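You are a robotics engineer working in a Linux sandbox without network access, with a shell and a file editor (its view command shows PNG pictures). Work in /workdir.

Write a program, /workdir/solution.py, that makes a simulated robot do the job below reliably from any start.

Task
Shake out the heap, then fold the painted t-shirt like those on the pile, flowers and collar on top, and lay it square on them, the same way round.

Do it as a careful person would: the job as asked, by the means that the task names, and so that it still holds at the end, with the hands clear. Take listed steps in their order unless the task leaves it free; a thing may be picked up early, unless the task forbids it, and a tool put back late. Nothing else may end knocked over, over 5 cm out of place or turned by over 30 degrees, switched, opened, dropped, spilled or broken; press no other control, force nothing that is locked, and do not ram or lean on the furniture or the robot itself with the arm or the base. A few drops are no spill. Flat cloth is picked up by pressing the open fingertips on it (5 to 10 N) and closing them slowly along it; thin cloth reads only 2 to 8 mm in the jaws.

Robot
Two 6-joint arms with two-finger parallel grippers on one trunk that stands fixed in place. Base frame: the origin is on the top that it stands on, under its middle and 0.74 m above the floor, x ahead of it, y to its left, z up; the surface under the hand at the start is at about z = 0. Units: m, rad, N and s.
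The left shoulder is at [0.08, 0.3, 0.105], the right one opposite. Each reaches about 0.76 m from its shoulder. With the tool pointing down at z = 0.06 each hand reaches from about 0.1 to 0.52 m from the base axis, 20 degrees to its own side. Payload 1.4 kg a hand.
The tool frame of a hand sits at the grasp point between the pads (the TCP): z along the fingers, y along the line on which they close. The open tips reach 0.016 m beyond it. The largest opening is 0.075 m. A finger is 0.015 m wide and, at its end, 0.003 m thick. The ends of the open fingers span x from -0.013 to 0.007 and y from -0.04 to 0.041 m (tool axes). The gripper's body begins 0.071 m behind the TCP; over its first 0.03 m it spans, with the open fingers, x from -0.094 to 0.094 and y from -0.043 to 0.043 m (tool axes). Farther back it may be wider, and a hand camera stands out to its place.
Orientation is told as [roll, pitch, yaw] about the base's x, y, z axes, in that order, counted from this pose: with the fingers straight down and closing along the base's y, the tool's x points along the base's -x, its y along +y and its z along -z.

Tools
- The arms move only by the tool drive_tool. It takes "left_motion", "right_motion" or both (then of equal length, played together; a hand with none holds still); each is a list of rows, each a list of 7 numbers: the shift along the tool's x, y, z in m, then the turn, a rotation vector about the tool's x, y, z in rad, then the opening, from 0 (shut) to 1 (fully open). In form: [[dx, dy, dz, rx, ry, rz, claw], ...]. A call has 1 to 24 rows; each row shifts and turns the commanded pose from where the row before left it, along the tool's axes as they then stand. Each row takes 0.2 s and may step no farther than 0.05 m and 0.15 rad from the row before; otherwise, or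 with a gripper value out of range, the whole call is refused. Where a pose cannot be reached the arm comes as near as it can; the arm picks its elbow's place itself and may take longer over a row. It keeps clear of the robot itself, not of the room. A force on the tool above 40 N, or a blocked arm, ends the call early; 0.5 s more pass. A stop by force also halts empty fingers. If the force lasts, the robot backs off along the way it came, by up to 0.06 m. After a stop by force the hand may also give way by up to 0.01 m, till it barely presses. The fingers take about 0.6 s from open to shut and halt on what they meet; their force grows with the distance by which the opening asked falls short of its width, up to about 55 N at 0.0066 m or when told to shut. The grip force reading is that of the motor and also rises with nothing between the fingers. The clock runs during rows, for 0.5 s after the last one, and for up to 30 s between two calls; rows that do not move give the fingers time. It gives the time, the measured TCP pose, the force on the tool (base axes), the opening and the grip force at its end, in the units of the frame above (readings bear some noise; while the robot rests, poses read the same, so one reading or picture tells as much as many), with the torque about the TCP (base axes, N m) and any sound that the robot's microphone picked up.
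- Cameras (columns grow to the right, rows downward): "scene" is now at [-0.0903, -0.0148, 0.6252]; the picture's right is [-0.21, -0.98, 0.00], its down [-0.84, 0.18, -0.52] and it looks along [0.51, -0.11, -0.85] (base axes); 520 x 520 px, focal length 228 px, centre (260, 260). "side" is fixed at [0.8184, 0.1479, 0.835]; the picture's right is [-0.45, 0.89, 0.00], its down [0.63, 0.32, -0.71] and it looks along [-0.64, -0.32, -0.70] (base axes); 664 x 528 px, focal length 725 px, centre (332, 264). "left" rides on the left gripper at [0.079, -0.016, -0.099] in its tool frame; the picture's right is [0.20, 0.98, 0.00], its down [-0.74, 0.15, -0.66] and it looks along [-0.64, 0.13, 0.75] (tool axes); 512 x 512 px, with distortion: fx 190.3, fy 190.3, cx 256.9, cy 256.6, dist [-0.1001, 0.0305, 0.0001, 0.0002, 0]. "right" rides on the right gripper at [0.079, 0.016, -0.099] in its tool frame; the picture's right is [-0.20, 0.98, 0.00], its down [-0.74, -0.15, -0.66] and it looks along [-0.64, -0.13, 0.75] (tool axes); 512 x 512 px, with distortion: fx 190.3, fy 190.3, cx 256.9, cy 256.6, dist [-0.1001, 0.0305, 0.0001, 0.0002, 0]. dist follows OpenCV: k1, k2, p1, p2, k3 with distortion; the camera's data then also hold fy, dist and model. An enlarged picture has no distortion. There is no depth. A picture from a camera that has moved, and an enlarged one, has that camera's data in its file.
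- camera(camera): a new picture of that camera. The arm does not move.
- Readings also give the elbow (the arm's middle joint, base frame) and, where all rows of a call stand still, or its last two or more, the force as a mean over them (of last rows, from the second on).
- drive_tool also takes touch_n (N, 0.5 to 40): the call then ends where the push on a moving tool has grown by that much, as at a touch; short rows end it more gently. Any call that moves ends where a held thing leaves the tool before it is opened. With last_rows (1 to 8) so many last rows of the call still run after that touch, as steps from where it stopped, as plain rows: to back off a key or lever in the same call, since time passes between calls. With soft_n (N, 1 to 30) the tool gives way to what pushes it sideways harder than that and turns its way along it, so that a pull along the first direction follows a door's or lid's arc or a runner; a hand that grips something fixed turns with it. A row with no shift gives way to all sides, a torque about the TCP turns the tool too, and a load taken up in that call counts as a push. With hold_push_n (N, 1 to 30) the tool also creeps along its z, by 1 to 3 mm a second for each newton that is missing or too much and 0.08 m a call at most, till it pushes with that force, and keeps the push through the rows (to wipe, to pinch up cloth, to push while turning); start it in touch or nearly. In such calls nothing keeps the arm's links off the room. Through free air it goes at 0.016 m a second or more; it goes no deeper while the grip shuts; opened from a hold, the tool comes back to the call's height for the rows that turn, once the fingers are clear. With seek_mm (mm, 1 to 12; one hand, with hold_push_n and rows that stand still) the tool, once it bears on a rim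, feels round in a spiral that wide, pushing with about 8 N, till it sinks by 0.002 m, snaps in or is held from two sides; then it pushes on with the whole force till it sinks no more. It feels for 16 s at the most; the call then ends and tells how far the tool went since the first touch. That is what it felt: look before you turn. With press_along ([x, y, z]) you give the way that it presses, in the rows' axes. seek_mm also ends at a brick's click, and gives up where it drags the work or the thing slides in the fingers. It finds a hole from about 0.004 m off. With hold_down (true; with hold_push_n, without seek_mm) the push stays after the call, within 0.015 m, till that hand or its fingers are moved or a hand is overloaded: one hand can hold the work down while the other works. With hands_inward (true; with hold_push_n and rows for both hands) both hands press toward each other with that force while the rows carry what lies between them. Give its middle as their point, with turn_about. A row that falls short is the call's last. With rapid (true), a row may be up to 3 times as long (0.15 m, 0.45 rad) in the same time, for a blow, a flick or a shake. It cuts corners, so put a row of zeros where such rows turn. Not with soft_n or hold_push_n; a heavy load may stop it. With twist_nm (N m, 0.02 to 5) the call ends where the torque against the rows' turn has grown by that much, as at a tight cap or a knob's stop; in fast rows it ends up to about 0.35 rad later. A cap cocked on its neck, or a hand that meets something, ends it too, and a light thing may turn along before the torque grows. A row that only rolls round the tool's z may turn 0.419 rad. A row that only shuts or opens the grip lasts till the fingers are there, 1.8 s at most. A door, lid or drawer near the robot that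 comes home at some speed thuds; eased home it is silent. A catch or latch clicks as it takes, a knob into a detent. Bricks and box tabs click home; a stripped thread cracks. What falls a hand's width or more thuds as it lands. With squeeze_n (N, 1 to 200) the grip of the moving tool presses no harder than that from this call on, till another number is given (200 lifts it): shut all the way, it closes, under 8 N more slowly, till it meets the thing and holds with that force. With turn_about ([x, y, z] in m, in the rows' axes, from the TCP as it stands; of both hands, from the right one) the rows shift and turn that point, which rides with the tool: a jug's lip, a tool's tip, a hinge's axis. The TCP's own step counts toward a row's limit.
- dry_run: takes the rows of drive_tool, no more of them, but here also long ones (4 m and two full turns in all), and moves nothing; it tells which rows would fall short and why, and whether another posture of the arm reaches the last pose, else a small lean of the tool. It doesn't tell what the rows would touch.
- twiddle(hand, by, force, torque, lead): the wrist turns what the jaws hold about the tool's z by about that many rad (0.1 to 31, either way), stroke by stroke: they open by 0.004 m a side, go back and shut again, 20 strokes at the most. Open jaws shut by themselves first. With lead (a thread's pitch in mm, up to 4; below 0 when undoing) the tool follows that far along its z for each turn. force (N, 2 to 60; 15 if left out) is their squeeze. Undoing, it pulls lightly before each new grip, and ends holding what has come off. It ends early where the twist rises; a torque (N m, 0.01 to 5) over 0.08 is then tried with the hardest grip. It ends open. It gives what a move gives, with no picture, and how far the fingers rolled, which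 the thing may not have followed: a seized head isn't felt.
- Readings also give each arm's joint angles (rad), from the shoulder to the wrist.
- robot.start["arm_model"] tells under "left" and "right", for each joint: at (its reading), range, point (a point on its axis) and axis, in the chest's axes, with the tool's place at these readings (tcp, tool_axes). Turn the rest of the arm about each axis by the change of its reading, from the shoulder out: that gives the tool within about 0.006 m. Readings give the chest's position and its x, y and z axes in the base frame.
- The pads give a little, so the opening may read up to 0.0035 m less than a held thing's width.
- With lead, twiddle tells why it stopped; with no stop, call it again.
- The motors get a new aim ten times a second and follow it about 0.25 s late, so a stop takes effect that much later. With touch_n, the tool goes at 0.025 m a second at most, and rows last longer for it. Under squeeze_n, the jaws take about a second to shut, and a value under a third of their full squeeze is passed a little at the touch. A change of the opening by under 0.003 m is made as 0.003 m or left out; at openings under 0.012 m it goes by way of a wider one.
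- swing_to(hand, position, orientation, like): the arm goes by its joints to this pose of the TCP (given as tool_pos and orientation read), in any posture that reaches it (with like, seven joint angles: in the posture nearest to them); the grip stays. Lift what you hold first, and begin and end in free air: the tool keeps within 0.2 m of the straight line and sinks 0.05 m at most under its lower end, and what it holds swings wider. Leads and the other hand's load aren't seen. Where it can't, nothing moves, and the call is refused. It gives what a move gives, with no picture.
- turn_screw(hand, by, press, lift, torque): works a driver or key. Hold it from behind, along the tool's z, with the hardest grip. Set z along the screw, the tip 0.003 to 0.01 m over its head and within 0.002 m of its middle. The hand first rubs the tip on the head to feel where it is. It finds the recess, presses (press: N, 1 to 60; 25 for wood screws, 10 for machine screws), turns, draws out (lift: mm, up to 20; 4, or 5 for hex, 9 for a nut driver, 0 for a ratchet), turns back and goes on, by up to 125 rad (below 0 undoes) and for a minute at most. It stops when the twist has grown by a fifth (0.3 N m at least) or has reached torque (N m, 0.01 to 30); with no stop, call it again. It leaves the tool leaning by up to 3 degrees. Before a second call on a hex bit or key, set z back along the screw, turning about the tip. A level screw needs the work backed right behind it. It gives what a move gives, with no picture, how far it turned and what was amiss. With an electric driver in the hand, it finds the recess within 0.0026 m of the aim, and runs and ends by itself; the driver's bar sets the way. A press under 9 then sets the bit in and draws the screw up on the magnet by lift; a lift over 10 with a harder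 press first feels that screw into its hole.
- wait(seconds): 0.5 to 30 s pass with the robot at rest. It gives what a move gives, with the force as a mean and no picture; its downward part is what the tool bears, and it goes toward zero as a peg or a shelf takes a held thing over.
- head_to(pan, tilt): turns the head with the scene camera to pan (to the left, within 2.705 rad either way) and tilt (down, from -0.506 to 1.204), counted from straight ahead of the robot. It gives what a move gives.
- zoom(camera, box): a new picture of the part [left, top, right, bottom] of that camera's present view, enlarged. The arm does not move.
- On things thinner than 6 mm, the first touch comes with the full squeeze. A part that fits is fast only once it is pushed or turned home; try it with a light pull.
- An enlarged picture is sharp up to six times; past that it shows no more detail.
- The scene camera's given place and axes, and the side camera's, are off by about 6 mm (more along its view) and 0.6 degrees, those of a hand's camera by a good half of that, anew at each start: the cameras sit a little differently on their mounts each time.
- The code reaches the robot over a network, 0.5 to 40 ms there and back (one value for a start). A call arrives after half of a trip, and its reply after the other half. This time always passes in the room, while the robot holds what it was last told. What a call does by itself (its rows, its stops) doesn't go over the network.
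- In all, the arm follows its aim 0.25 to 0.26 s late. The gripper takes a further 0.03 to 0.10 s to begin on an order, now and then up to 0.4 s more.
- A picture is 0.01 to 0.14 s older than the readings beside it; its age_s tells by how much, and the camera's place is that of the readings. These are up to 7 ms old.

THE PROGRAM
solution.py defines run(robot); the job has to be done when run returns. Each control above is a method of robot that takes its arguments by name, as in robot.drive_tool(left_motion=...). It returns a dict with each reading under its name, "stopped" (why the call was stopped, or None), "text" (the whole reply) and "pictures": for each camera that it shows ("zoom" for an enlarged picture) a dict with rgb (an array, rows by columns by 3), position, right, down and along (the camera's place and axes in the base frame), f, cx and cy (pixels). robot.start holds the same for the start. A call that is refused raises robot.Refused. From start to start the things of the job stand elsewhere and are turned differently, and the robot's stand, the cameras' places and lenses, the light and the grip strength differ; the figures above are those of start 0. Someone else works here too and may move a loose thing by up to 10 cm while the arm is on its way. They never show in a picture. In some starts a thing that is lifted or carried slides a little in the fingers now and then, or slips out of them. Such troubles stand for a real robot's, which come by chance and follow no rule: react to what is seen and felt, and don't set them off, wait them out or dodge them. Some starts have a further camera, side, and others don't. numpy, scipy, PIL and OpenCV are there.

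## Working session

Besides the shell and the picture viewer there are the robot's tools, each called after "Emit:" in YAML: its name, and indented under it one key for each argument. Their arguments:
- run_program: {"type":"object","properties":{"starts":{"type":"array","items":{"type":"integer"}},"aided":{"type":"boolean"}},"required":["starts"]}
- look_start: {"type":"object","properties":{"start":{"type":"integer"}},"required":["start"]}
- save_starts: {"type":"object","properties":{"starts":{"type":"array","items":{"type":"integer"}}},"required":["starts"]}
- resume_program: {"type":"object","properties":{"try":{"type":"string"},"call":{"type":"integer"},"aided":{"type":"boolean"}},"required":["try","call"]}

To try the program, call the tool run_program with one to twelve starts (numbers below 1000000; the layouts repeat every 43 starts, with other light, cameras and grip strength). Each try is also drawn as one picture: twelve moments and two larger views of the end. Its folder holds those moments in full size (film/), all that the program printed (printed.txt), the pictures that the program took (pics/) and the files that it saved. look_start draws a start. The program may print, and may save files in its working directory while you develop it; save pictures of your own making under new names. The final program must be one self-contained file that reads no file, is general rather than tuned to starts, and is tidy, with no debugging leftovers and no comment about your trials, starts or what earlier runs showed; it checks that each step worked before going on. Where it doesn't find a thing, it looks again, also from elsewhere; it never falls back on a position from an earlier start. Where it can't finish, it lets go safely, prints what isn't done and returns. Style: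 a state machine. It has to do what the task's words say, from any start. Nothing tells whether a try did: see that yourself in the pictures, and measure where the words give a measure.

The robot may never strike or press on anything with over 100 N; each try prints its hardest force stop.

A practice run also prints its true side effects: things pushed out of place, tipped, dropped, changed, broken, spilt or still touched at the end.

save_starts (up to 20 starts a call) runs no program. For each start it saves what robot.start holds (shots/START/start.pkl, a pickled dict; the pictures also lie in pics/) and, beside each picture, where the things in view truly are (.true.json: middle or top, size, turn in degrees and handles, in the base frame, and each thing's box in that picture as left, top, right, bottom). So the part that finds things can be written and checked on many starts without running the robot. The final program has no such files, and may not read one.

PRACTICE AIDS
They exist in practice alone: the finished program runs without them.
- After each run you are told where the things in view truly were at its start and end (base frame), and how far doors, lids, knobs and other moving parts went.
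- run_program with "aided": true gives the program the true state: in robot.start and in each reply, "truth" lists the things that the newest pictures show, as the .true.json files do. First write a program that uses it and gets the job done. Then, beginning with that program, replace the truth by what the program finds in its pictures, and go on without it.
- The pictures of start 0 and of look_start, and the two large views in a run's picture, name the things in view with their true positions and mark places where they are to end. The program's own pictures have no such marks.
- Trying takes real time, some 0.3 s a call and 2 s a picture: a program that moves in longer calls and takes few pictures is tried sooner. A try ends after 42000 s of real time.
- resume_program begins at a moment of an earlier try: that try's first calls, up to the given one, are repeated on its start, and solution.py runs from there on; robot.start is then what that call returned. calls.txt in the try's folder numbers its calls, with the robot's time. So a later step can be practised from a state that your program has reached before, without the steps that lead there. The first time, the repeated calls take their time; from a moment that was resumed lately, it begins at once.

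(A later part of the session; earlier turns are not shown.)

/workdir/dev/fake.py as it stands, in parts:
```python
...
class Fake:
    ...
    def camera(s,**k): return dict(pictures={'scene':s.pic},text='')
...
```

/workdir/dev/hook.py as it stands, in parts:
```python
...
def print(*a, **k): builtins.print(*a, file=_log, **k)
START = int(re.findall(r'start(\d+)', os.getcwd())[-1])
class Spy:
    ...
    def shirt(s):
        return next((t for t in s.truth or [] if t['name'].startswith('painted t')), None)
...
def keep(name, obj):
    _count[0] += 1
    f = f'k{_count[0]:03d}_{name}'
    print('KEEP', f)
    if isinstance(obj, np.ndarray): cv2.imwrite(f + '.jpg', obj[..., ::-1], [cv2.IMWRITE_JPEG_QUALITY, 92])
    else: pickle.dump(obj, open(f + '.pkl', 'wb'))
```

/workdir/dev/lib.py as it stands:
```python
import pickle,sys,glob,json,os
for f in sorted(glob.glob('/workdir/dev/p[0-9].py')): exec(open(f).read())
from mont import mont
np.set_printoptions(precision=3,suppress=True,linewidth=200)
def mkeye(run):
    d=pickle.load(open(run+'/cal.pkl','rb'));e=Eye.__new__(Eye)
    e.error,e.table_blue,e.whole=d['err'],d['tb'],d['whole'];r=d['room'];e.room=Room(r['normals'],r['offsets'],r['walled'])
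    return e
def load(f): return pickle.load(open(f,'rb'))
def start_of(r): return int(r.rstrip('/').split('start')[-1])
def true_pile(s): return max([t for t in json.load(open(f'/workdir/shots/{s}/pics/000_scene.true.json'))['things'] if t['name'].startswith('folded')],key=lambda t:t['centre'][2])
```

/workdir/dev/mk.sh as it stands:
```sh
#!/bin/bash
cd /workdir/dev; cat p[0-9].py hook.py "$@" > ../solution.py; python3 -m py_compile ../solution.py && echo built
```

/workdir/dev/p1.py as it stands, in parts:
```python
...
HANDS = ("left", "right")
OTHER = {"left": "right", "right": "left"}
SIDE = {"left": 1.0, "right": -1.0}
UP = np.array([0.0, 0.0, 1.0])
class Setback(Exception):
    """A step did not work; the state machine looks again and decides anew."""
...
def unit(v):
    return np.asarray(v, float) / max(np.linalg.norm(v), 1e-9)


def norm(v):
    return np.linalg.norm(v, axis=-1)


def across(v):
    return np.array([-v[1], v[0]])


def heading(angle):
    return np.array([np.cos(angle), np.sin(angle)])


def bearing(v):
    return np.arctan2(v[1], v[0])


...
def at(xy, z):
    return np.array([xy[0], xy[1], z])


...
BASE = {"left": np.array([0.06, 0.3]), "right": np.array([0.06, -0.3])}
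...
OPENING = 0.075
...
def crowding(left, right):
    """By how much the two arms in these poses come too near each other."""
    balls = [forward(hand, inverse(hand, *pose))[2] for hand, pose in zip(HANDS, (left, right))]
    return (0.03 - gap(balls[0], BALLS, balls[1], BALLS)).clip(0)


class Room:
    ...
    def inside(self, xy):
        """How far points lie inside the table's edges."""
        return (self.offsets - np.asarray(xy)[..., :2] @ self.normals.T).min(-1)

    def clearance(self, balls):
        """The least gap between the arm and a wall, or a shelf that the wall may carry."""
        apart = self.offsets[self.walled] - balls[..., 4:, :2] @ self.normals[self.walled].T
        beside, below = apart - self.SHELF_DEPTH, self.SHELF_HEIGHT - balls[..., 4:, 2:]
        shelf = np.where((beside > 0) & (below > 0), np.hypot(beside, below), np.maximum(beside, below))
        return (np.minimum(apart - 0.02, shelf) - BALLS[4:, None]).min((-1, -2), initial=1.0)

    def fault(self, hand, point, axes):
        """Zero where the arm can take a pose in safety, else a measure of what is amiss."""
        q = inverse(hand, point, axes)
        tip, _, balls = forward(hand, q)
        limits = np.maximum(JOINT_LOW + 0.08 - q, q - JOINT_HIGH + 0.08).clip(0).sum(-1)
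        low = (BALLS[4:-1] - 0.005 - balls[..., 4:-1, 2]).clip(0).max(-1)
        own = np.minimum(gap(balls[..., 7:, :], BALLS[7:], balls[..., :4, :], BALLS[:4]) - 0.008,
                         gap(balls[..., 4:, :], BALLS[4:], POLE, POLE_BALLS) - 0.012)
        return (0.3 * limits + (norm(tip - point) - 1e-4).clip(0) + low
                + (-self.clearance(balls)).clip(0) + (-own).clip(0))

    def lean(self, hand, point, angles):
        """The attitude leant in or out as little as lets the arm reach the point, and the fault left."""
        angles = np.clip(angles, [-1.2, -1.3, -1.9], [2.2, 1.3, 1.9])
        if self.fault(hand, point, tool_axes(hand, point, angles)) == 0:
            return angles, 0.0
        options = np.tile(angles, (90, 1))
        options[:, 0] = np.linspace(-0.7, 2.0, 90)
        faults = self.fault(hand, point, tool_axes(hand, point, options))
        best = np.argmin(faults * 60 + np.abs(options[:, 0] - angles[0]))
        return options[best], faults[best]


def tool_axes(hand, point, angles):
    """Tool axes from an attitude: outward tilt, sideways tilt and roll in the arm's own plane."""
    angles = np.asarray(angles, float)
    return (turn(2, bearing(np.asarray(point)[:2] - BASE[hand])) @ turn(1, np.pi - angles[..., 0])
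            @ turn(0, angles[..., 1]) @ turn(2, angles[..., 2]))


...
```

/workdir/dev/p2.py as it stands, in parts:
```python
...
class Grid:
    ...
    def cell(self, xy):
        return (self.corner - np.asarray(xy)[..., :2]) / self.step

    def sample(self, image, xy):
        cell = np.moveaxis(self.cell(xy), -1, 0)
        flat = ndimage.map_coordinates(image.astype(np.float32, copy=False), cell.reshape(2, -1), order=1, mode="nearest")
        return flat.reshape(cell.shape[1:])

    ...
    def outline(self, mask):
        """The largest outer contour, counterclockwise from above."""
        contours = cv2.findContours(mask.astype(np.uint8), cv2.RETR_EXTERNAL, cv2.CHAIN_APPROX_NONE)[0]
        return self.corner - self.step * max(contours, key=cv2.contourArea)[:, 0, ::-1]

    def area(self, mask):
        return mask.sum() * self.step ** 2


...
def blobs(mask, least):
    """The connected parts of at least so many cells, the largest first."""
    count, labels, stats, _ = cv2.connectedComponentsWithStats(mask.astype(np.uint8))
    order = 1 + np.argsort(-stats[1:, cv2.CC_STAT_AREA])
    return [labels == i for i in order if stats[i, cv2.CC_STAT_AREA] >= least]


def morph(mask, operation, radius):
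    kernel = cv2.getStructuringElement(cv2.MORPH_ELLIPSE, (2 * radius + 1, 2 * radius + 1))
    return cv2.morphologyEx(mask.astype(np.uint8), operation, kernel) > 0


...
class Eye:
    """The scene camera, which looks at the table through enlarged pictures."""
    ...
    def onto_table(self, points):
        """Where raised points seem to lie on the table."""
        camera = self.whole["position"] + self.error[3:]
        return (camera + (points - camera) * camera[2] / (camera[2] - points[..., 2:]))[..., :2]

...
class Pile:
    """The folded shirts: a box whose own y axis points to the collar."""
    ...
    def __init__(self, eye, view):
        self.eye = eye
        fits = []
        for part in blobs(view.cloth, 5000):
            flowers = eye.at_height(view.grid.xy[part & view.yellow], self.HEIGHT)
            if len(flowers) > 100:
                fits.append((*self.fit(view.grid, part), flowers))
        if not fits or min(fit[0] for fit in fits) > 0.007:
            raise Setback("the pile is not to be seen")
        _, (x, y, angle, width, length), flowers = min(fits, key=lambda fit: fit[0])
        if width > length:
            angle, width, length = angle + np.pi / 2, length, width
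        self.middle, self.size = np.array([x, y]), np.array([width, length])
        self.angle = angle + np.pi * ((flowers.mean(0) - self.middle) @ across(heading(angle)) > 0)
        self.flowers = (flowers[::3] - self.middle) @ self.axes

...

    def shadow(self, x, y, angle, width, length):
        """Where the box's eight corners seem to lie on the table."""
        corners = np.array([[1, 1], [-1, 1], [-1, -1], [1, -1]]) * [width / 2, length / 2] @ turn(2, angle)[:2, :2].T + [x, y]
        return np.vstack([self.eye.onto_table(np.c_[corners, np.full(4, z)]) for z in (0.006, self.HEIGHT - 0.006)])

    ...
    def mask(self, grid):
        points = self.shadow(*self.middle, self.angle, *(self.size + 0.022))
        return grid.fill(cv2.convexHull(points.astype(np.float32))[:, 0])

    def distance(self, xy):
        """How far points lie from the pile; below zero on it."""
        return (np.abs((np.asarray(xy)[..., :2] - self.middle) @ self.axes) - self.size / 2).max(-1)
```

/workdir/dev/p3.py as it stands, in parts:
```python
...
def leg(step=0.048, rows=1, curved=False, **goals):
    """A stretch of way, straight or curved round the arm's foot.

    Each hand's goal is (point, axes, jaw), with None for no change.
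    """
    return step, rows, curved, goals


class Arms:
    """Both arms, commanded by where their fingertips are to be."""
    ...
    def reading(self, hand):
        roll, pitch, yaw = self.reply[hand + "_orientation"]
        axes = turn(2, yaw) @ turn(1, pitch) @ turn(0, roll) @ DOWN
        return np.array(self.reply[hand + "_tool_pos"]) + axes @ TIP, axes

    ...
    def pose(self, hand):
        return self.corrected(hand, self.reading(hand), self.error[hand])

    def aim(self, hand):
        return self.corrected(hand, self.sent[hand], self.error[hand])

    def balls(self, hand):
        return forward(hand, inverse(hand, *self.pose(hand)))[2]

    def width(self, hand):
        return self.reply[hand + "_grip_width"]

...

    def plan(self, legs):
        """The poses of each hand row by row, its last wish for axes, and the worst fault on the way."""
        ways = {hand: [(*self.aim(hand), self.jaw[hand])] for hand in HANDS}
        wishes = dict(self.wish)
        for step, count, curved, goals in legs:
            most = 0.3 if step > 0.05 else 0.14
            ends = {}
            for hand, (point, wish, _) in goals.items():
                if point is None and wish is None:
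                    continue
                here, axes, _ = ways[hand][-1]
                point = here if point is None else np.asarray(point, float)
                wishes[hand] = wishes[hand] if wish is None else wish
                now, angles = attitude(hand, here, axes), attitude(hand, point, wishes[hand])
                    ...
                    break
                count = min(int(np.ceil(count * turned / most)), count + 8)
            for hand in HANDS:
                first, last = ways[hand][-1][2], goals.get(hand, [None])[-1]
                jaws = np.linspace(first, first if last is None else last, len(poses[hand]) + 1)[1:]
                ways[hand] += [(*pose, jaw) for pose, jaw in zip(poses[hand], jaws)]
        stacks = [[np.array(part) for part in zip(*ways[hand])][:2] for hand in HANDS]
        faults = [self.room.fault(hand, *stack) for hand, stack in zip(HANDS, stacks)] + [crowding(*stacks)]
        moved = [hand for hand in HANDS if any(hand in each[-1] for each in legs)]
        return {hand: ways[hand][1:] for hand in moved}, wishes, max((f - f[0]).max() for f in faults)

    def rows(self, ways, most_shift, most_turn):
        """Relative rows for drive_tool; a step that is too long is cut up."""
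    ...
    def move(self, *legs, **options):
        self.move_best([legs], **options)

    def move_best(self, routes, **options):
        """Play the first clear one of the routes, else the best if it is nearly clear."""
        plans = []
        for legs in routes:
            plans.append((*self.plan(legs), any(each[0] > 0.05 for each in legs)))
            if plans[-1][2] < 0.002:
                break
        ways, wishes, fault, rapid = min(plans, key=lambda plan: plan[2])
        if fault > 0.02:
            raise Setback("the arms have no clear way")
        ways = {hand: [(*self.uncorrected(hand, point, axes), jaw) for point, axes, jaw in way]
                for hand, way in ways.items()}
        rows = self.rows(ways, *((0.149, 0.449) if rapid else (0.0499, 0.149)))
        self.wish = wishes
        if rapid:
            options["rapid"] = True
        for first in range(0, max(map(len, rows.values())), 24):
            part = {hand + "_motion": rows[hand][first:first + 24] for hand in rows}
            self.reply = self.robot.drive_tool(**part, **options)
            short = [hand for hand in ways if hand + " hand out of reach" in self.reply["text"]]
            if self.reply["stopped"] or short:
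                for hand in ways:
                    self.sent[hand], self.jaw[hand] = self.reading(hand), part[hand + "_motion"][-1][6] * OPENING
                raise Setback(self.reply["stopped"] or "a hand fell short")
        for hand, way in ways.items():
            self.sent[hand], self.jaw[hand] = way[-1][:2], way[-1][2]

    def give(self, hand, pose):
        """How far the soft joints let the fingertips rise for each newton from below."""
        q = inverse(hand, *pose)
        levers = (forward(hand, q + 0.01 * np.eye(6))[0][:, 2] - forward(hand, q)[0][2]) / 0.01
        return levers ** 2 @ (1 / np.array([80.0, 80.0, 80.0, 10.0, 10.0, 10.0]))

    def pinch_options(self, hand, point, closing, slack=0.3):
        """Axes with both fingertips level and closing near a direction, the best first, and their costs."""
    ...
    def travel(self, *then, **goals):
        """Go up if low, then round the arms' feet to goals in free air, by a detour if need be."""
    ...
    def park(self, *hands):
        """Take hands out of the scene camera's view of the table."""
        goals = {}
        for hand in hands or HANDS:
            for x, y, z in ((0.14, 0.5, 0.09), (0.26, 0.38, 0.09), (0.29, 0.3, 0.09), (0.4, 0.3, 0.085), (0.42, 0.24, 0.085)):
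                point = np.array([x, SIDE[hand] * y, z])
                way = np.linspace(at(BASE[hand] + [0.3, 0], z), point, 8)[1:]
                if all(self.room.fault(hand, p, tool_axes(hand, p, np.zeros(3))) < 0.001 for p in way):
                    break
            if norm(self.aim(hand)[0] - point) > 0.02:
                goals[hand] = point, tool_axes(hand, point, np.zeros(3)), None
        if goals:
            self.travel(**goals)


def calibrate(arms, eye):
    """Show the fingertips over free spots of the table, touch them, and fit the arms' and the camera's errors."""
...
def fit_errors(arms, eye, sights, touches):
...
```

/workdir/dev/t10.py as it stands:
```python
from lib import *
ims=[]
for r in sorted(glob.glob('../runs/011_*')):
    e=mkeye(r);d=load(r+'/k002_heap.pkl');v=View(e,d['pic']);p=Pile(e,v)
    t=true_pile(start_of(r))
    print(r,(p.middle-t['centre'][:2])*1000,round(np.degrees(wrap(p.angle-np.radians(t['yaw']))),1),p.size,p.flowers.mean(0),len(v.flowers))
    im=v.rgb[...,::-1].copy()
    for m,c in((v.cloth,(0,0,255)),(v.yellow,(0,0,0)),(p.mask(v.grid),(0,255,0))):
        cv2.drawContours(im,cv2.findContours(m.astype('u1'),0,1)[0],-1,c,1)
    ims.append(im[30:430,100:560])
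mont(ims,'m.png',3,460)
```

View /workdir/dev/m.png

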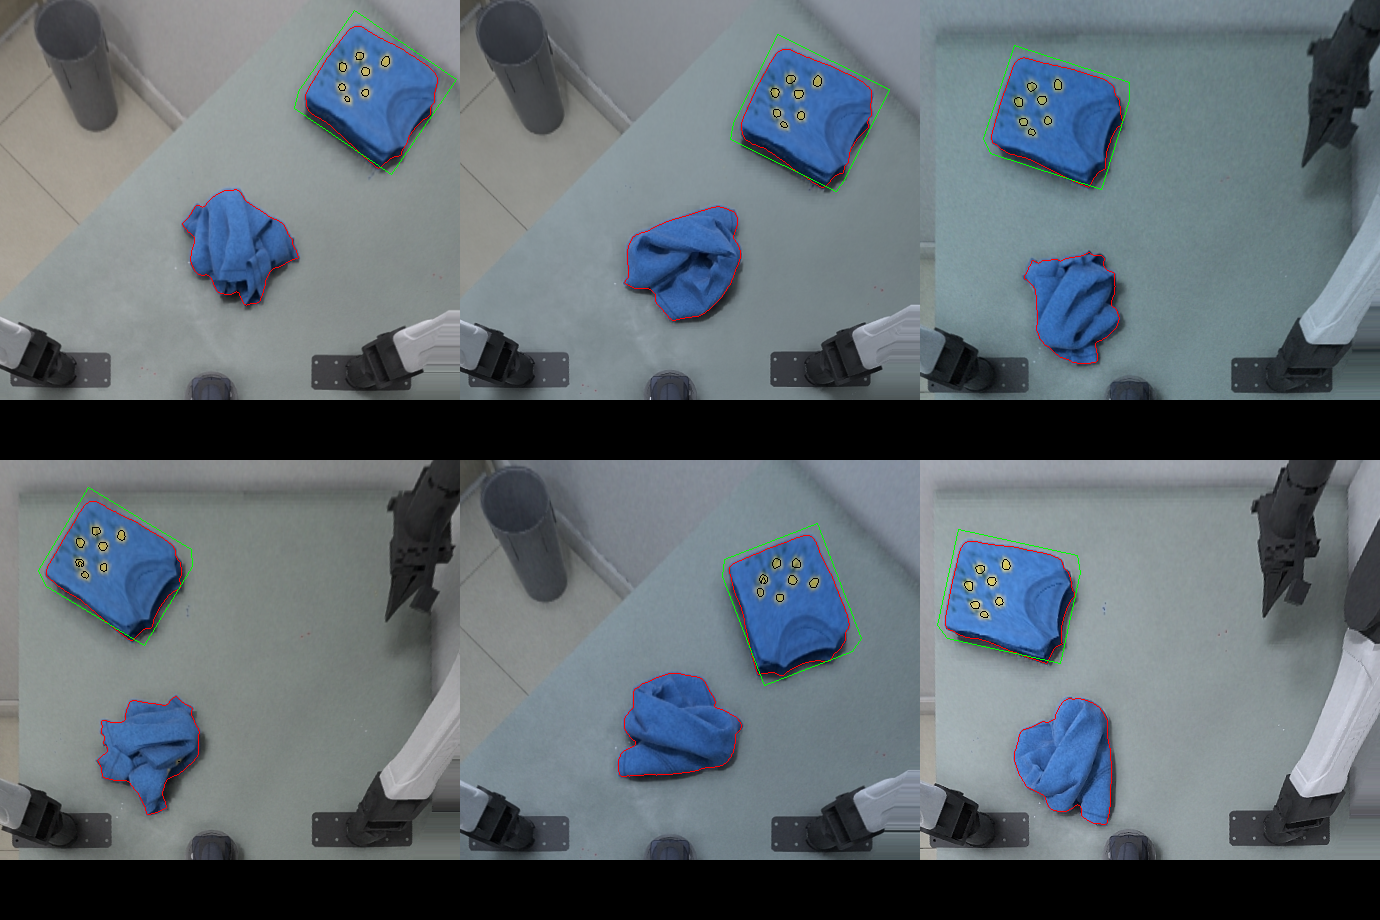

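```bash
cd /workdir/dev; python3 - <<'E'
s=open('p1.py').read()
s=s.replace('''def across(v):
    return np.array([-v[1], v[0]])


def heading(angle):
    return np.array([np.cos(angle), np.sin(angle)])


def bearing(v):
    return np.arctan2(v[1], v[0])
''','''def across(v):
    return np.stack([-v[..., 1], v[..., 0]], -1)


def heading(angle):
    return np.stack([np.cos(angle), np.sin(angle)], -1)


def bearing(v):
    return np.arctan2(v[..., 1], v[..., 0])
''')
s=s.replace('''    return np.array([xy[0], xy[1], z])
''','''    xy = np.asarray(xy, float)
    return np.stack(np.broadcast_arrays(xy[..., 0], xy[..., 1], z), -1)
''')
s=s.replace("np.asarray(point)[:2] - BASE","np.asarray(point)[..., :2] - BASE")
s=s.replace("+ (-self.clearance(balls)).clip(0) + (-own).clip(0))","+ 4 * (0.005 - self.clearance(balls)).clip(0) + (-own).clip(0)\n                + (0.175 - norm(point[..., :2] - BASE[hand]) - 0.2 * point[..., 2]).clip(0))")
s=s.replace("np.linspace(-0.7, 2.0, 90)","np.linspace(-0.8, 2.0, 90)")
s+='''

class Reach:
    """A table of how hard it is for each hand to bring its fingertips to a point."""
    LOW, STEP, SHAPE = np.array([-0.06, -0.57, 0.0]), np.array([0.03, 0.03, 0.08]), (29, 39, 9)

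    def __init__(self, room):
        points = self.LOW + self.STEP * np.moveaxis(np.indices(self.SHAPE), 0, -1)
        tilts = np.r_[-0.6:0.7:0.2, 0.9:2.0:0.25]
        self.costs = {}
        for hand in HANDS:
            costs = [100 * room.fault(hand, points, tool_axes(hand, points, [tilt, 0, 0]))
                     + 1.5 * (abs(tilt) - 0.2 - 4 * points[..., 2]).clip(0) for tilt in tilts]
            self.costs[hand] = np.min(costs, 0).clip(0, 10)

    def cost(self, hand, points):
        cells = np.moveaxis((points - self.LOW) / self.STEP, -1, 0)
        return ndimage.map_coordinates(self.costs[hand], cells.reshape(3, -1), order=1, cval=10).reshape(cells.shape[1:])
'''
open('p1.py','w').write(s)

s=open('p2.py').read()
s=s.replace('''    def shadow(self, x, y, angle, width, length):''','''    def shadow(self, x, y, angle, width, length, heights=(0.022, 0.032)):''')
s=s.replace("np.vstack([self.eye.onto_table(np.c_[corners, np.full(4, z)]) for z in (0.006, self.HEIGHT - 0.006)])","np.vstack([self.eye.onto_table(at(corners, z)) for z in heights])")
s=s.replace("points = self.shadow(*self.middle, self.angle, *(self.size + 0.022))","points = self.shadow(*self.middle, self.angle, *(self.size + 0.014), (0.0, 0.036))")
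s=s.replace("self.middle, self.size = np.array([x, y]), np.array([width, length])","self.middle, self.size = np.array([x, y]), np.array([width, length]) + 0.012")
open('p2.py','w').write(s)

s=open('p3.py').read()
s=s.replace("(0.4, 0.3, 0.085), (0.42, 0.24, 0.085)):","(0.62, 0.33, 0.09), (0.6, 0.28, 0.09)):")
s=s.replace('''                way = np.linspace(at(BASE[hand] + [0.3, 0], z), point, 8)[1:]
                if all(self.room.fault(hand, p, tool_axes(hand, p, np.zeros(3))) < 0.001 for p in way):
                    break
''','''                way = np.linspace(at(BASE[hand] + [0.3, 0], z), point, 8)[1:]
                if x > 0.5 and self.room.lean(hand, point, np.zeros(3))[1] == 0:
                    break
                if self.room.fault(hand, way, tool_axes(hand, way, np.zeros(3))).max() < 0.001:
                    break
''')
s=s.replace('''            if self.reply["stopped"] or short:
                for hand in ways:
                    self.sent[hand], self.jaw[hand] = self.reading(hand), part[hand + "_motion"][-1][6] * OPENING
                raise Setback(self.reply["stopped"] or "a hand fell short")
        for hand, way in ways.items():
            self.sent[hand], self.jaw[hand] = way[-1][:2], way[-1][2]
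''','''            if self.reply["stopped"] or (short and first + 24 < len(rows[short[0]])):
                for hand in ways:
                    self.sent[hand], self.jaw[hand] = self.reading(hand), part[hand + "_motion"][-1][6] * OPENING
                raise Setback(self.reply["stopped"] or "a hand fell short")
        for hand, way in ways.items():
            self.sent[hand], self.jaw[hand] = self.reading(hand) if short else way[-1][:2], way[-1][2]
        if any(norm(self.sent[hand][0] - way[-1][0]) > 0.05 for hand, way in ways.items()):
            raise Setback("a hand fell short")
''')
open('p3.py','w').write(s)
E
cat > p4.py <<'E'


# ---------------------------------------------------------- handling cloth

class Bench:
    """The robot at its table: what it sees, and the moves that it makes with cloth."""

    def __init__(self, robot):
        self.eye = Eye(robot)
        self.room, self.grid = self.eye.room, self.eye.GRID
        self.arms = Arms(robot, self.room)
        self.reach = Reach(self.room)
        self.pile = None

    def look(self):
        """A new view, and the shirt's outline in it."""
        view = self.eye.view()
        table = self.room.inside(self.grid.xy) > -0.15
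        parts = blobs(morph(view.cloth & table & ~self.pile.mask(self.grid), cv2.MORPH_OPEN, 2), 1500)
        if not parts:
            raise Setback("the shirt is not to be seen")
        return view, parts[0]

    def corners(self, mask, radius=0.04):
        """Tips of the outline, the sharpest first: where each is, the way into the cloth, and its share of a disc."""
        grid = self.grid
        rim = grid.outline(mask)
        disc = np.mgrid[-1:1.01:0.2, -1:1.01:0.2].reshape(2, -1).T
        disc = disc[norm(disc) < 1.01] * radius
        covered = grid.sample(mask, rim[:, None] + disc)
        share = ndimage.uniform_filter1d(covered.mean(1), 5, mode="wrap")
        peaks = np.flatnonzero((share == ndimage.minimum_filter1d(share, 25, mode="wrap")) & (share < 0.43))
        return [(rim[i], unit(covered[i] @ disc), share[i]) for i in peaks[np.argsort(share[peaks])]]

    def grips(self, spots, slack=0.6):
        """For each hand's (point, way of closing) the axes to pinch with, and what they cost together."""
        options = {}
        for hand, (point, closing) in spots.items():
            axes, costs = self.arms.pinch_options(hand, point, closing, slack)
            options[hand] = point, axes[:60], costs[:60]
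        poses = {hand: options.get(hand, (self.arms.aim(hand)[0], self.arms.aim(hand)[1][None], np.zeros(1))) for hand in HANDS}
        left, right = poses["left"], poses["right"]
        costs = left[2][:, None] + right[2] + 300 * crowding((left[0], left[1][:, None]), (right[0], right[1][None]))
        best = dict(zip(HANDS, np.unravel_index(costs.argmin(), costs.shape)))
        return {hand: (poses[hand][0], poses[hand][1][best[hand]]) for hand in spots}, costs.min()

    def pinch(self, grips, opening=0.04, force=7.0):
        """Press the open fingertips on the cloth, close them slowly along it and lift a little."""
        arms = self.arms

        def each(height, jaw=None):
            return {hand: (point + lag[hand] + height * UP, None, jaw) for hand, (point, _) in grips.items()}

        def pressed(share, jaw=None):
            return {hand: (point + lag[hand] - share * (0.004 + force * arms.give(hand, (point, axes))) * UP, None, jaw)
                    for hand, (point, axes) in grips.items()}

        lag = dict.fromkeys(grips, 0)
        arms.travel(leg(0.03, **each(0.05)), **{hand: (point + 0.1 * UP, axes, opening) for hand, (point, axes) in grips.items()})
        lag = {hand: at(point - arms.pose(hand)[0], 0) for hand, (point, _) in grips.items()}
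        arms.move(leg(0.02, **each(0.006)), leg(rows=3, **pressed(0.9)))
        try:
            arms.move(leg(rows=7, **pressed(1.15, 0.0)), leg(rows=2, **pressed(1.0)))
        except Setback:
            arms.move(leg(rows=3, **pressed(1.0, 0.0)))
        print('pinched', {h: ((arms.pose(h)[0] - grips[h][0]) * 1000).round() for h in grips}, [arms.width(h) for h in grips])
        arms.move(leg(0.03, **each(0.05)))
        if min(map(arms.width, grips)) < 0.001:
            raise Setback("the pinch caught no cloth")

    def release(self, *hands):
        arms = self.arms
        arms.move(leg(rows=3, **{hand: (arms.aim(hand)[0] + 0.003 * UP, None, 0.04) for hand in hands}),
                  leg(0.03, **{hand: (arms.aim(hand)[0] + 0.07 * UP, None, None) for hand in hands}))

    def unfit(self, xy):
        """How bad a place on the table is for cloth to lie."""
        feet = np.minimum(np.minimum(norm(xy - BASE["left"]), norm(xy - BASE["right"])) - 0.07, norm(xy) - 0.07)
        walls = (self.room.offsets - xy @ self.room.normals.T)[..., self.room.walled].min(-1, initial=1.0)
        return (2 * (0.015 - self.pile.distance(xy)).clip(0) + (0.01 - self.room.inside(xy)).clip(0)
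                + 2 * (-feet).clip(0) + (0.05 - walls).clip(0) + (0.06 - xy[..., 0]).clip(0))

    def plan_lay(self, hands, span, length, width, low=0.03):
        """Where to let hanging cloth touch down and where to draw it to: each hand's high and low point."""
        x, y, angle, slope = (a.ravel() for a in np.meshgrid(
            np.arange(0.1, 0.56, 0.03), np.arange(-0.33, 0.37, 0.03), np.radians(np.arange(-180, 180, 12)), [0.75, 0.95, 1.15]))
        middle, way = np.c_[x, y], heading(angle)
        beside = across(way) * np.where(way[:, :1] < 0, -1, 1)
        high = length + 0.02
        ends = {hand: middle + beside * SIDE[hand] * span / 2 for hand in hands}
        throw = way * (slope * (high - low))[:, None]
        shares = np.linspace(0, 1, 6)[:, None]
        costs = 2.0 * (1.15 - slope) + (len(hands) - 1) * 6 * (0.75 - beside[:, 1]).clip(0)
        for hand in hands:
            costs += self.reach.cost(hand, at(ends[hand] + shares[..., None] * throw, low + shares * (high - low))).max(0)
        near = np.argsort(costs)[:4000]
        for ahead in np.linspace(0, 1, 5):
            breadth = max(span, 0.05) + ahead * (width - max(span, 0.05))
            for aside in (-0.5, 0, 0.5):
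                spot = middle[near] + way[near] * ahead * (length - low) + beside[near] * aside * breadth
                costs[near] += 6 * self.unfit(spot)
                if ahead == 1:
                    costs[near] += 0.15 * np.minimum(*(self.reach.cost(hand, at(spot, 0)) for hand in HANDS))
        best = near[costs[near].argmin()]
        print('lay', middle[best], np.degrees(angle[best]).round(), slope[best], costs[best].round(2))
        return {hand: (at(ends[hand][best] + throw[best], high), at(ends[hand][best], low)) for hand in hands}

    def hold(self, points, tilt=None):
        """Goals that bring hanging cloth to points, the fingers pointing away from the arm's foot."""
        return {hand: (point, tool_axes(hand, point, [min(2.6 * point[2], 1.3) if tilt is None else tilt, 0, 0]), None)
                for hand, point in points.items()}

    def raise_to(self, points):
        arms = self.arms
        routes = []
        for rise, share in ((0.55, 0.25), (0.4, 0.5), (0.25, 0.7), (0.7, 0.1)):
            middle = {hand: at(arms.aim(hand)[0] + share * (point - arms.aim(hand)[0]), rise * point[2]) for hand, point in points.items()}
            routes.append([leg(0.07, **self.hold(middle)), leg(0.07, **self.hold(points))])
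        arms.move_best(routes)

    def shake(self, points, times=2):
        """Jerk the hanging cloth up and down."""
        middle = np.mean(list(points.values()), 0)
        dips = {hand: (point + 0.1 * (middle - point) - 0.13 * UP, None, None) for hand, point in points.items()}
        tops = {hand: (point, None, None) for hand, point in points.items()}
        rest = {hand: (None, None, None) for hand in points}
        self.arms.move(*[leg(0.145, **dips), leg(0.145, **tops), leg(**rest)] * times)

    def draw_down(self, plan):
        """Lay the hanging cloth down by drawing it along the table."""
        self.arms.move(*[leg(0.06, **self.hold({hand: high + share * (low - high) for hand, (high, low) in plan.items()}))
                         for share in (0.35, 0.7, 1.0)])

    def stretch(self):
        """Part the hands till the cloth between them is taut; gives that span."""
        arms = self.arms
        for _ in range(9):
            left, right = (arms.aim(hand)[0] for hand in HANDS)
            span = norm(arms.pose("left")[0] - arms.pose("right")[0])
            print('span', round(norm(left - right), 3), round(span, 3))
            if norm(left - right) - span > 0.02 or span > 0.6:
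                return span
            way = unit(left - right)
            share = 0.5 if self.reach.cost("right", right - 0.04 * way) < 0.3 else 0.0
            arms.move(leg(left=(left + 0.04 * (1 - share) * way, None, None), right=(right - 0.04 * share * way, None, None)))
        return span
E
cat > e3.py <<'E'
def setup(robot):
    b=Bench(robot);eye,arms=b.eye,b.arms
    arms.park()
    s,t=calibrate(arms,eye)
    r=fit_errors(arms,eye,s,t)
    print('CAL',len(s),len(t),np.sort(np.abs(r))[-4:].round(1))
    pickle.dump(dict(err=eye.error,aerr=arms.error,tb=eye.table_blue,room=vars(eye.room),whole=eye.whole),open('cal.pkl','wb'))
    b.pile=Pile(eye,eye.view())
    return b
def look(robot,b,name):
    v,m=b.look();t=robot.shirt()
    im=v.rgb.copy();P=lambda c:tuple(b.grid.cell(c)[::-1].astype(int).tolist())
    for c,d,s in b.corners(m): cv2.circle(im,P(c),7,(255,0,255),1)
    if t:
        for i,c in enumerate(t['own_corners']+[t['neck']]): cv2.circle(im,P(c),3,[(255,0,0),(255,0,0),(0,255,0),(0,255,0),(255,255,255)][i],-1)
        print('TRUTH',name,t['own_corners'],t['neck'],t['lies_open'],t['top_z'],'area',round(b.grid.area(m),3))
    keep(name,im[80:450,100:520]);keep(name,dict(pic=v.picture,truth=robot.truth))
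    return v,m
E
cat > e5.py <<'E'
def spot(c,inset=0.02): return at(c[0]+inset*c[1],0),across(c[1])
def one(b,cs,score,hands=HANDS):
    opts=sorted([(score(c)+0.05*b.reach.cost(h,spot(c)[0])+0.01*(h=='right'),i,h) for i,c in enumerate(cs) for h in hands])
    for s,i,h in opts:
        g,cost=b.grips({h:spot(cs[i])})
        if cost<4: return g
    raise Setback('nothing to pinch')
def two(b,pairs):
    for a,c in pairs:
        g,cost=min((b.grips(dict(zip(HANDS,map(spot,o)))) for o in((a,c),(c,a))),key=lambda t:t[1])
        if cost<8: return g
    raise Setback('no pair')
def trail(b,hand,low):
    plan=b.plan_lay([hand],0,0.54,0.14,low);tops={hand:plan[hand][0]}
    b.raise_to(tops);b.shake(tops);b.draw_down(plan)
    return plan[hand]
def spread(robot,b,length,width,name):
    arms=b.arms
    span=norm(arms.pose('left')[0]-arms.pose('right')[0])
    c=np.array([0.46,0.06,0.4])
    b.raise_to({h:c+[0,SIDE[h]*span/2,0] for h in HANDS})
    span=b.stretch()
    plan=b.plan_lay(HANDS,span,length,width);tops={h:plan[h][0] for h in HANDS}
    arms.move(leg(0.06,**b.hold(tops)));b.shake(tops)
    keep(name,robot.camera(camera='scene')['pictures']['scene']['rgb'])
    b.draw_down(plan);b.release(*HANDS);arms.park()
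    return [plan[h][1][:2] for h in HANDS]
def run(robot):
    robot=Spy(robot);b=setup(robot);arms=b.arms;state='heap';data=None
    for step in range(6):
      try:
        v,m=look(robot,b,state);cs=b.corners(m);mid=b.grid.xy[m].mean(0)
        if state=='heap':
            g=one(b,cs,lambda c:c[2]-norm(c[0]-mid));h=next(iter(g));b.pinch(g)
            data=trail(b,h,0.03);b.release(h);arms.park();state='rope'
        elif state=='rope':
            u=unit((data[0]-data[1])[:2])
            g=one(b,cs,lambda c:0.1*c[2]-c[0]@u,['left']);b.pinch(g)
            data=trail(b,'left',0.1);state='held'
        elif state=='held':
            u=unit((data[0]-data[1])[:2])
            b.pinch(one(b,cs,lambda c:0.1*c[2]-c[0]@u,['right']))
            data=spread(robot,b,0.36,0.3,'hangdiag');state='diag'
        else:
            n=across(unit(data[0]-data[1]));n=n*np.sign((mid-data[0])@n)
            A,B=[min(cs,key=lambda c:norm(c[0]-d)) for d in data]
            far=sorted(cs,key=lambda c:0.2*c[2]-c[0]@n)
            pairs=[(C,E) for C in far[:2] for E in sorted((A,B),key=lambda E:norm(E[0]-C[0])*(1 if START%2 else -1))]
            b.pinch(two(b,pairs))
            data=spread(robot,b,0.45,0.42,'hangpair')
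            if state=='pair': break
            state='pair'
      except Setback as e:
        print('SETBACK',e)
        try:
            low={h:(at(arms.aim(h)[0],0.06),None,None) for h in HANDS if arms.jaw[h]<0.01}
            if low: arms.move(leg(0.06,**low))
        except Setback as e: print('SETBACK2',e)
        b.release(*HANDS);arms.park()
        if state=='held': state='rope'
    look(robot,b,'end')
E
./mk.sh e3.py e5.py; for s in 0 2 7 9 11; do /usr/bin/time -f %es python3 fake.py $s 2>&1 | tail -3; grep -v '^  \[\|KEEP\|TRUTH\|span\|pinched' /tmp/fake_start$s/log.txt | cut -c1-100|tail -7; done
```

```text
built
bash: line 418: /usr/bin/time: No such file or directory
CAL 0 18 [ 0.  -0.  -0.1  0.   0.  -0.   0.   0.   0.   0.  -0.   0.   0.   0.   0.   0.  -0.   0. ]
sep 0.195 0.195
sep 0.235 0.235
sep 0.275 0.275
sep 0.315 0.315
sep 0.355 0.355
sep 0.395 0.395
bash: line 418: /usr/bin/time: No such file or directory
PROBE 1.3 0.35 free [ 0.35 -0.42  1.72] hump [-0.032 -0.334  0.385] clear -0.015
PROBE 1.3 0.15 free [ 0.15 -0.42  1.72] hump [-0.037 -0.315  0.385] clear -0.011
PROBE 1.3 0.0 free [ 0.   -0.42  1.72] hump [-0.038 -0.3    0.385] clear -0.013
PROBE 0.95 0.6 free [ 0.6  -0.44  1.39] hump [-0.035 -0.365  0.376] clear -0.042
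PROBE 0.95 0.35 free [ 0.35 -0.44  1.39] hump [-0.049 -0.34   0.376] clear -0.032
PROBE 0.95 0.15 free [ 0.15 -0.44  1.39] hump [-0.054 -0.317  0.376] clear -0.022
PROBE 0.95 0.0 free [ 0.   -0.44  1.39] hump [-0.056 -0.3    0.376] clear -0.015
bash: line 418: /usr/bin/time: No such file or directory
CAL 0 17 [ 0.  -0.   0.  -0.1  0.   0.  -0.   0.   0.   0.  -0.   0.  -0.  -0.  -0.  -0.  -0. ] [0. 
SETBACK the arms have no clear way
bash: line 418: /usr/bin/time: No such file or directory
CAL 0 18 [ 0.   0.  -0.   0.   0.   0.  -0.1  0.   0.  -0.2  0.3  0.2  0.2 -0.3 -0.2 -0.1 -0.1  0.4]
SETBACK the arms have no clear way
bash: line 418: /usr/bin/time: No such file or directory
 [ 580.   -59.9  -36.9    0.     0.     0.    -1.8]
 [ 220.1 -209.9  -12.9    0.     0.     0.    -0.9]
 [ 400.   150.2  -35.5    0.     0.     0.    -1.1]
 [ 370.  -149.9  -18.1    0.     0.     0.     0. ]
 [ 190.   -59.9  -15.3    0.     0.     0.     0. ]
 [ 460.     0.1  -26.8    0.     0.     0.     1.1]]
[0. 0. 0. 0. 0. 0.] {'left': array([ 0.   , -0.033, -0.033, -0.046, -0.   ,  0.   ,  0.   ,  0.   , 
```

```bash
cd /workdir/dev; cat > fk.sh <<'E'
#!/bin/bash
# usage: fk.sh lines starts...
n=$1; shift
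for s in "$@"; do t=$(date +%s); python3 /workdir/dev/fake.py $s 2>&1 | tail -4; echo "== $s $(( $(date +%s)-t ))s"; grep -v '^  \[\|KEEP\|TRUTH\|^span\|^pinched' /tmp/fake_start$s/log.txt | cut -c1-130|tail -$n; done
E
chmod +x fk.sh; ./fk.sh 8 0 2 7 9 11
```

```text
           ~~~~^^^^^^^^^^^^^^^^
  File "/workdir/solution.py", line 411, in __init__
    raise Setback("the pile is not to be seen")
solution.Setback: the pile is not to be seen
== 0 4s
CAL 0 18 [0.  0.  0.  0.1]
           ~~~~^^^^^^^^^^^^^^^^
  File "/workdir/solution.py", line 411, in __init__
    raise Setback("the pile is not to be seen")
solution.Setback: the pile is not to be seen
== 2 4s
CAL 0 18 [0.  0.1 0.1 0.2]
== 7 5s
CAL 0 16 [0.  0.  0.  0.1]
lay [0.28 0.33] -108.0 1.15 0.1
lay [ 0.19 -0.18] 72.0 1.15 0.0
SETBACK nothing to pinch
lay [ 0.19 -0.18] 72.0 1.15 0.0
SETBACK nothing to pinch
lay [ 0.19 -0.18] 72.0 1.15 0.0
           ~~~~^^^^^^^^^^^^^^^^
  File "/workdir/solution.py", line 411, in __init__
    raise Setback("the pile is not to be seen")
solution.Setback: the pile is not to be seen
== 9 4s
CAL 0 18 [0.1 0.2 0.2 0.4]
           ~~~~^^^^^^^^^^^^^^^^
  File "/workdir/solution.py", line 411, in __init__
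    raise Setback("the pile is not to be seen")
solution.Setback: the pile is not to be seen
== 11 3s
CAL 0 18 [0.  0.1 0.1 0.2]
```

```bash
cd /workdir/dev; sed -i "s/^    print(r,/    print(r,[round(p.fit(v.grid,q)[0]*1000,1) for q in blobs(v.cloth,5000)],/" t10.py; python3 t10.py; python3 - <<'E'
s=open('fake.py').read()
s=s.replace(";s.t=0;",";s.t=0;g=sorted(__import__('glob').glob(f'/workdir/runs/*_start{start}/k002_heap.pkl'));s.pic=pickle.load(open(g[0],'rb'))['pic'] if g else s.pic;")
open('fake.py','w').write(s)
E
./fk.sh 8 0 2 9 16
```

```text
../runs/011_start0 [np.float64(4.1), np.float64(6.8)] [-4.787 -4.673] -0.2 [0.198 0.224] [ 0.001 -0.038] 7
../runs/011_start16 [np.float64(4.0), np.float64(8.8)] [9.837 1.1  ] 0.9 [0.199 0.227] [ 0.001 -0.037] 7
../runs/011_start2 [np.float64(3.8), np.float64(6.8)] [-5.237 -0.26 ] 0.0 [0.192 0.228] [ 0.002 -0.039] 7
../runs/011_start3 [np.float64(3.9), np.float64(9.5)] [-0.969 -6.304] 2.1 [0.186 0.23 ] [ 0.003 -0.039] 7
../runs/011_start7 [np.float64(3.9), np.float64(12.5)] [-3.106 -4.971] -4.2 [0.194 0.236] [ 0.004 -0.038] 7
../runs/011_start9 [np.float64(4.0), np.float64(11.6)] [4.207 3.78 ] 2.0 [0.19 0.23] [ 0.003 -0.038] 7
== 0 4s
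lay [0.28 0.33] -108.0 1.15 0.13
lay [ 0.1  -0.12] 60.0 1.15 0.0
lay [ 0.46 -0.18] -180.0 1.15 0.19
SETBACK the arms have no clear way
lay [ 0.1  -0.12] 60.0 1.15 0.0
lay [ 0.46 -0.18] -180.0 1.15 0.19
SETBACK the arms have no clear way
lay [ 0.1  -0.12] 60.0 1.15 0.0
== 2 5s
CAL 0 18 [0.1 0.2 0.3 0.4]
lay [ 0.1  -0.09] 60.0 1.15 0.0
lay [ 0.28 -0.12] 84.0 1.15 0.0
SETBACK nothing to pinch
lay [ 0.28 -0.12] 84.0 1.15 0.0
SETBACK nothing to pinch
lay [ 0.28 -0.12] 84.0 1.15 0.0
== 9 5s
CAL 1 18 [0.4 0.4 0.5 0.8]
lay [ 0.55 -0.18] 132.0 0.95 1.24
lay [ 0.19 -0.09] 72.0 1.15 0.0
SETBACK the arms have no clear way
lay [ 0.19 -0.09] 72.0 1.15 0.0
SETBACK the arms have no clear way
lay [ 0.19 -0.09] 72.0 1.15 0.0
== 16 4s
CAL 0 18 [0.  0.  0.1 0.1]
lay [0.28 0.33] -108.0 1.15 0.14
lay [ 0.19 -0.18] 72.0 1.15 0.0
SETBACK nothing to pinch
lay [ 0.19 -0.18] 72.0 1.15 0.0
SETBACK nothing to pinch
lay [ 0.19 -0.18] 72.0 1.15 0.0
```

```bash
cd /workdir/dev; python3 - <<'E'
s=open('p4.py').read()
a=s.index("        for hand in hands:\n            costs += self.reach.cost");b=s.index("    def hold(")
s=s[:a]+'''        for hand in hands:
            costs += self.reach.cost(hand, at(ends[hand] + shares[..., None] * throw, low + shares * (high - low))).max(0)
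            costs += 5 * (0.1 - SIDE[hand] * ends[hand][:, 1]).clip(0) + 2 * (0.22 - norm(ends[hand] - BASE[hand])).clip(0)
        near = np.argsort(costs)[:4000]
        for ahead in np.linspace(0, 1, 5):
            breadth = max(span, 0.05) + ahead * (width - max(span, 0.05))
            for aside in (-0.5, 0, 0.5):
                spot = middle[near] + way[near] * ahead * (length - low) + beside[near] * aside * breadth
                costs[near] += 6 * self.unfit(spot)
                if ahead >= 0.75:
                    free = HANDS if len(hands) == 2 else [OTHER[hands[0]]]
                    costs[near] += 0.15 * np.min([self.reach.cost(hand, at(spot, 0)) for hand in free], 0)
        plans = []
        while len(plans) < 6 and not (plans and plans[-1][0] < 0.002):
            best = near[costs[near].argmin()]
            plan = {hand: (at(ends[hand][best] + throw[best], high), at(ends[hand][best], low)) for hand in hands}
            legs = [leg(0.1, **self.hold({hand: plan[hand][0] for hand in hands})), *self.drawing(plan)]
            plans.append((self.arms.plan(legs, 1)[2], plan))
            print('lay', middle[best], np.degrees(angle[best]).round(), slope[best], costs[best].round(2), round(plans[-1][0], 3))
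            costs += 0.5 * (norm(middle - middle[best]) + 0.2 * norm(way - way[best]) < 0.07)
        return min(plans, key=lambda each: each[0])[1]

'''+s[b:]
s=s.replace('''    def draw_down(self, plan):
        """Lay the hanging cloth down by drawing it along the table."""
        self.arms.move(*[leg(0.06, **self.hold({hand: high + share * (low - high) for hand, (high, low) in plan.items()}))
                         for share in (0.35, 0.7, 1.0)])
''','''    def drawing(self, plan):
        """The legs that lay hanging cloth down by drawing it along the table."""
        return [leg(0.06, **self.hold({hand: high + share * (low - high) for hand, (high, low) in plan.items()}))
                for share in (0.35, 0.7, 1.0)]
''')
open('p4.py','w').write(s)
s=open('p3.py').read()
s=s.replace("def plan(self, legs):","def plan(self, legs, unchecked=0):")
s=s.replace("        for step, count, curved, goals in legs:\n","        for number, (step, count, curved, goals) in enumerate(legs):\n            if number == unchecked:\n                checked = len(ways[\"left\"]) - 1\n")
s=s.replace("max((f - f[0]).max() for f in faults)","max((f[checked:] - f[0]).max() for f in faults)")
s=s.replace('raise Setback("the arms have no clear way")','print("FAULT", fault, self.why)\n            raise Setback("the arms have no clear way")')
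s=s.replace("        moved = [hand","        self.why = [(round(f.max(), 3), stacks[i % 2][0][f.argmax()]) for i, f in enumerate(faults)]\n        moved = [hand")
open('p3.py','w').write(s)
s=open('e5.py').read()
s=s.replace("b.draw_down(plan)","b.arms.move(*b.drawing(plan))")
open('e5.py','w').write(s)
E
./mk.sh e3.py e5.py; ./fk.sh 9 0 2 9 16
```

```text
built
== 0 4s
lay [0.28 0.3 ] -96.0 1.15 0.0 0.0
lay [ 0.46 -0.12] -168.0 1.15 0.22 0.0
FAULT 0.06560427099479352 [(np.float64(0.066), array([0.154, 0.192, 0.387])), (np.float64(0.0), array([ 0.46 , -0.252,  0.4  ])), 
SETBACK the arms have no clear way
lay [0.28 0.3 ] -96.0 1.15 0.0 0.0
lay [ 0.46 -0.12] -168.0 1.15 0.22 0.0
FAULT 0.06560427099479352 [(np.float64(0.066), array([0.154, 0.192, 0.387])), (np.float64(0.0), array([ 0.46 , -0.252,  0.4  ])), 
SETBACK the arms have no clear way
lay [0.28 0.3 ] -96.0 1.15 0.0 0.0
== 2 5s
CAL 0 18 [0.1 0.2 0.3 0.4]
lay [0.52 0.36] -132.0 1.15 0.0 0.0
lay [0.46 0.36] -132.0 1.15 0.0 0.0
FAULT 0.020955315727597495 [(np.float64(0.0), array([0.46, 0.36, 0.1 ])), (np.float64(0.051), array([ 0.269, -0.034,  0.329])), (n
SETBACK the arms have no clear way
lay [0.46 0.36] -132.0 1.15 0.0 0.0
FAULT 0.020955315727597495 [(np.float64(0.0), array([0.46, 0.36, 0.1 ])), (np.float64(0.051), array([ 0.269, -0.034,  0.329])), (n
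SETBACK the arms have no clear way
lay [0.46 0.36] -132.0 1.15 0.0 0.0
== 9 5s
lay [ 0.55 -0.18] 132.0 0.95 1.27 0.0
lay [0.37 0.36] -108.0 1.15 0.0 0.0
lay [0.1  0.18] 12.0 1.15 2.56 0.0
FAULT 0.03158420358858188 [(np.float64(0.0), array([0.14, 0.5 , 0.09])), (np.float64(0.0), array([ 0.62, -0.33,  0.09])), (np.floa
SETBACK the arms have no clear way
FAULT 0.03158420358858188 [(np.float64(0.0), array([0.14, 0.5 , 0.09])), (np.float64(0.0), array([ 0.62, -0.33,  0.09])), (np.floa
SETBACK the arms have no clear way
FAULT 0.03158420358858188 [(np.float64(0.0), array([0.14, 0.5 , 0.09])), (np.float64(0.0), array([ 0.62, -0.33,  0.09])), (np.floa
SETBACK the arms have no clear way
== 16 5s
lay [0.28 0.3 ] -96.0 1.15 0.0 0.0
lay [ 0.46 -0.09] -168.0 1.15 0.37 0.0
FAULT 0.1528147682123356 [(np.float64(0.153), array([0.132, 0.203, 0.386])), (np.float64(0.0), array([ 0.46 , -0.255,  0.4  ])), (
SETBACK the arms have no clear way
lay [0.28 0.3 ] -96.0 1.15 0.0 0.0
lay [ 0.46 -0.09] -168.0 1.15 0.37 0.0
FAULT 0.15281476821233617 [(np.float64(0.153), array([0.132, 0.203, 0.386])), (np.float64(0.0), array([ 0.46 , -0.255,  0.4  ])), 
SETBACK the arms have no clear way
lay [0.28 0.3 ] -96.0 1.15 0.0 0.0
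```

```bash
cd /workdir/dev; python3 - <<'E'
s=open('p1.py').read()
s=s.replace('''        return (0.3 * limits''','''        outward = point[..., :2] - BASE[hand]
        folded = (0.07 - ((balls[..., 8, :2] - BASE[hand]) * outward).sum(-1) / (norm(outward) + 1e-6)).clip(0)
        return (folded + 0.3 * limits''')
s=s.replace("(0.175 - norm(point[..., :2] - BASE[hand]) - 0.2 * point[..., 2])","(0.175 - norm(outward))")
open('p1.py','w').write(s)
s=open('p4.py').read()
a=s.index("    def raise_to(");b=s.index("    def shake(")
s=s[:a]+'''    def carry(self, points):
        """Bring held cloth to points in the air, rising early and by a way that the arms can take."""
        arms = self.arms
        heres = {hand: arms.aim(hand)[0] for hand in points}
        bends = np.mgrid[-0.15:0.16:0.05, -0.15:0.16:0.05, -0.08:0.13:0.04].reshape(3, -1).T
        bends = np.vstack([np.zeros(3), bends])
        costs = 0.5 * norm(bends - 0.06 * UP)
        shares = np.linspace(0.2, 1, 5)[:, None, None]
        for hand, point in points.items():
            middles = (heres[hand] + point) / 2 + bends
            costs += 10 * (min(heres[hand][2], point[2]) - middles[:, 2]).clip(0)
            for end in (heres[hand], point):
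                costs += self.reach.cost(hand, end + shares * (middles - end)).max(0)
        arms.move_best([[leg(0.07, **self.hold({hand: (heres[hand] + point) / 2 + bend for hand, point in points.items()})),
                         leg(0.07, **self.hold(points))] for bend in bends[np.argsort(costs)[[0, 2, 5, 10, 20]]]])

'''+s[b:]
s=s.replace("share = 0.5 if self.reach.cost(\"right\", right - 0.04 * way) < 0.3 else 0.0","share = 0.5 if self.reach.cost(\"right\", right - 0.06 * way) < 0.1 else 0.0")
open('p4.py','w').write(s)
s=open('e5.py').read()
s=s.replace("raise_to","carry").replace("c=np.array([0.46,0.06,0.4])","c=np.array([0.33,max(0.0,span/2-0.15),0.16])").replace("arms.move(leg(0.06,**b.hold(tops)));","b.carry(tops);")
open('e5.py','w').write(s)
s=open('p3.py').read()
s=s.replace("(round(f.max(), 3), stacks[i % 2][0][f.argmax()])","(float(round(f.max(), 3)), stacks[i % 2][0][f.argmax()].round(2).tolist())")
open('p3.py','w').write(s)
E
./mk.sh e3.py e5.py; ./fk.sh 6 0 2 9 16
```

```text
built
== 0 5s
lay [ 0.1  -0.18] -12.0 1.15 0.28 0.0
lay [ 0.16 -0.12] 24.0 0.95 1.18 0.0
FAULT 0.024097122258258413 [(0.0, [0.14, 0.5, 0.09]), (0.0, [0.14, -0.5, 0.09]), (0.042, [0.31, 0.04, 0.1])]
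SETBACK the arms have no clear way
FAULT 0.024097122258258413 [(0.0, [0.14, 0.5, 0.09]), (0.0, [0.14, -0.5, 0.09]), (0.042, [0.31, 0.04, 0.1])]
SETBACK the arms have no clear way
== 2 5s
SETBACK2 the arms have no clear way
lay [ 0.46 -0.  ] 120.0 1.15 4.67 0.0
FAULT 0.0847857115042766 [(0.0, [0.42, 0.56, 0.47]), (0.0, [-0.01, 0.31, 0.47]), (0.085, [0.4, 0.55, 0.34])]
SETBACK the arms have no clear way
FAULT 0.06663731464605778 [(0.0, [0.42, 0.56, 0.47]), (0.0, [-0.01, 0.31, 0.47]), (0.067, [0.42, 0.56, 0.24])]
SETBACK2 the arms have no clear way
== 9 6s
CAL 1 18 [0.4 0.4 0.5 0.8]
lay [ 0.55 -0.18] 132.0 0.95 1.27 0.0
lay [0.28 0.36] -96.0 1.15 0.0 0.0
lay [0.28 0.12] 12.0 0.95 2.82 0.0
lay [0.25 0.15] 0.0 0.75 4.2 0.0
lay [0.25 0.15] 0.0 0.75 4.2 0.0
== 16 4s
SETBACK2 the arms have no clear way
lay [ 0.52 -0.12] -156.0 1.15 0.86 0.0
FAULT 0.040445656255449436 [(0.001, [-0.04, -0.11, 0.34]), (0.0, [0.17, -0.57, 0.47]), (0.04, [-0.04, -0.11, 0.34])]
SETBACK the arms have no clear way
FAULT 0.0639050274264478 [(0.037, [-0.05, -0.08, 0.06]), (0.0, [0.17, -0.57, 0.47]), (0.064, [-0.05, -0.08, 0.21])]
SETBACK2 the arms have no clear way
```

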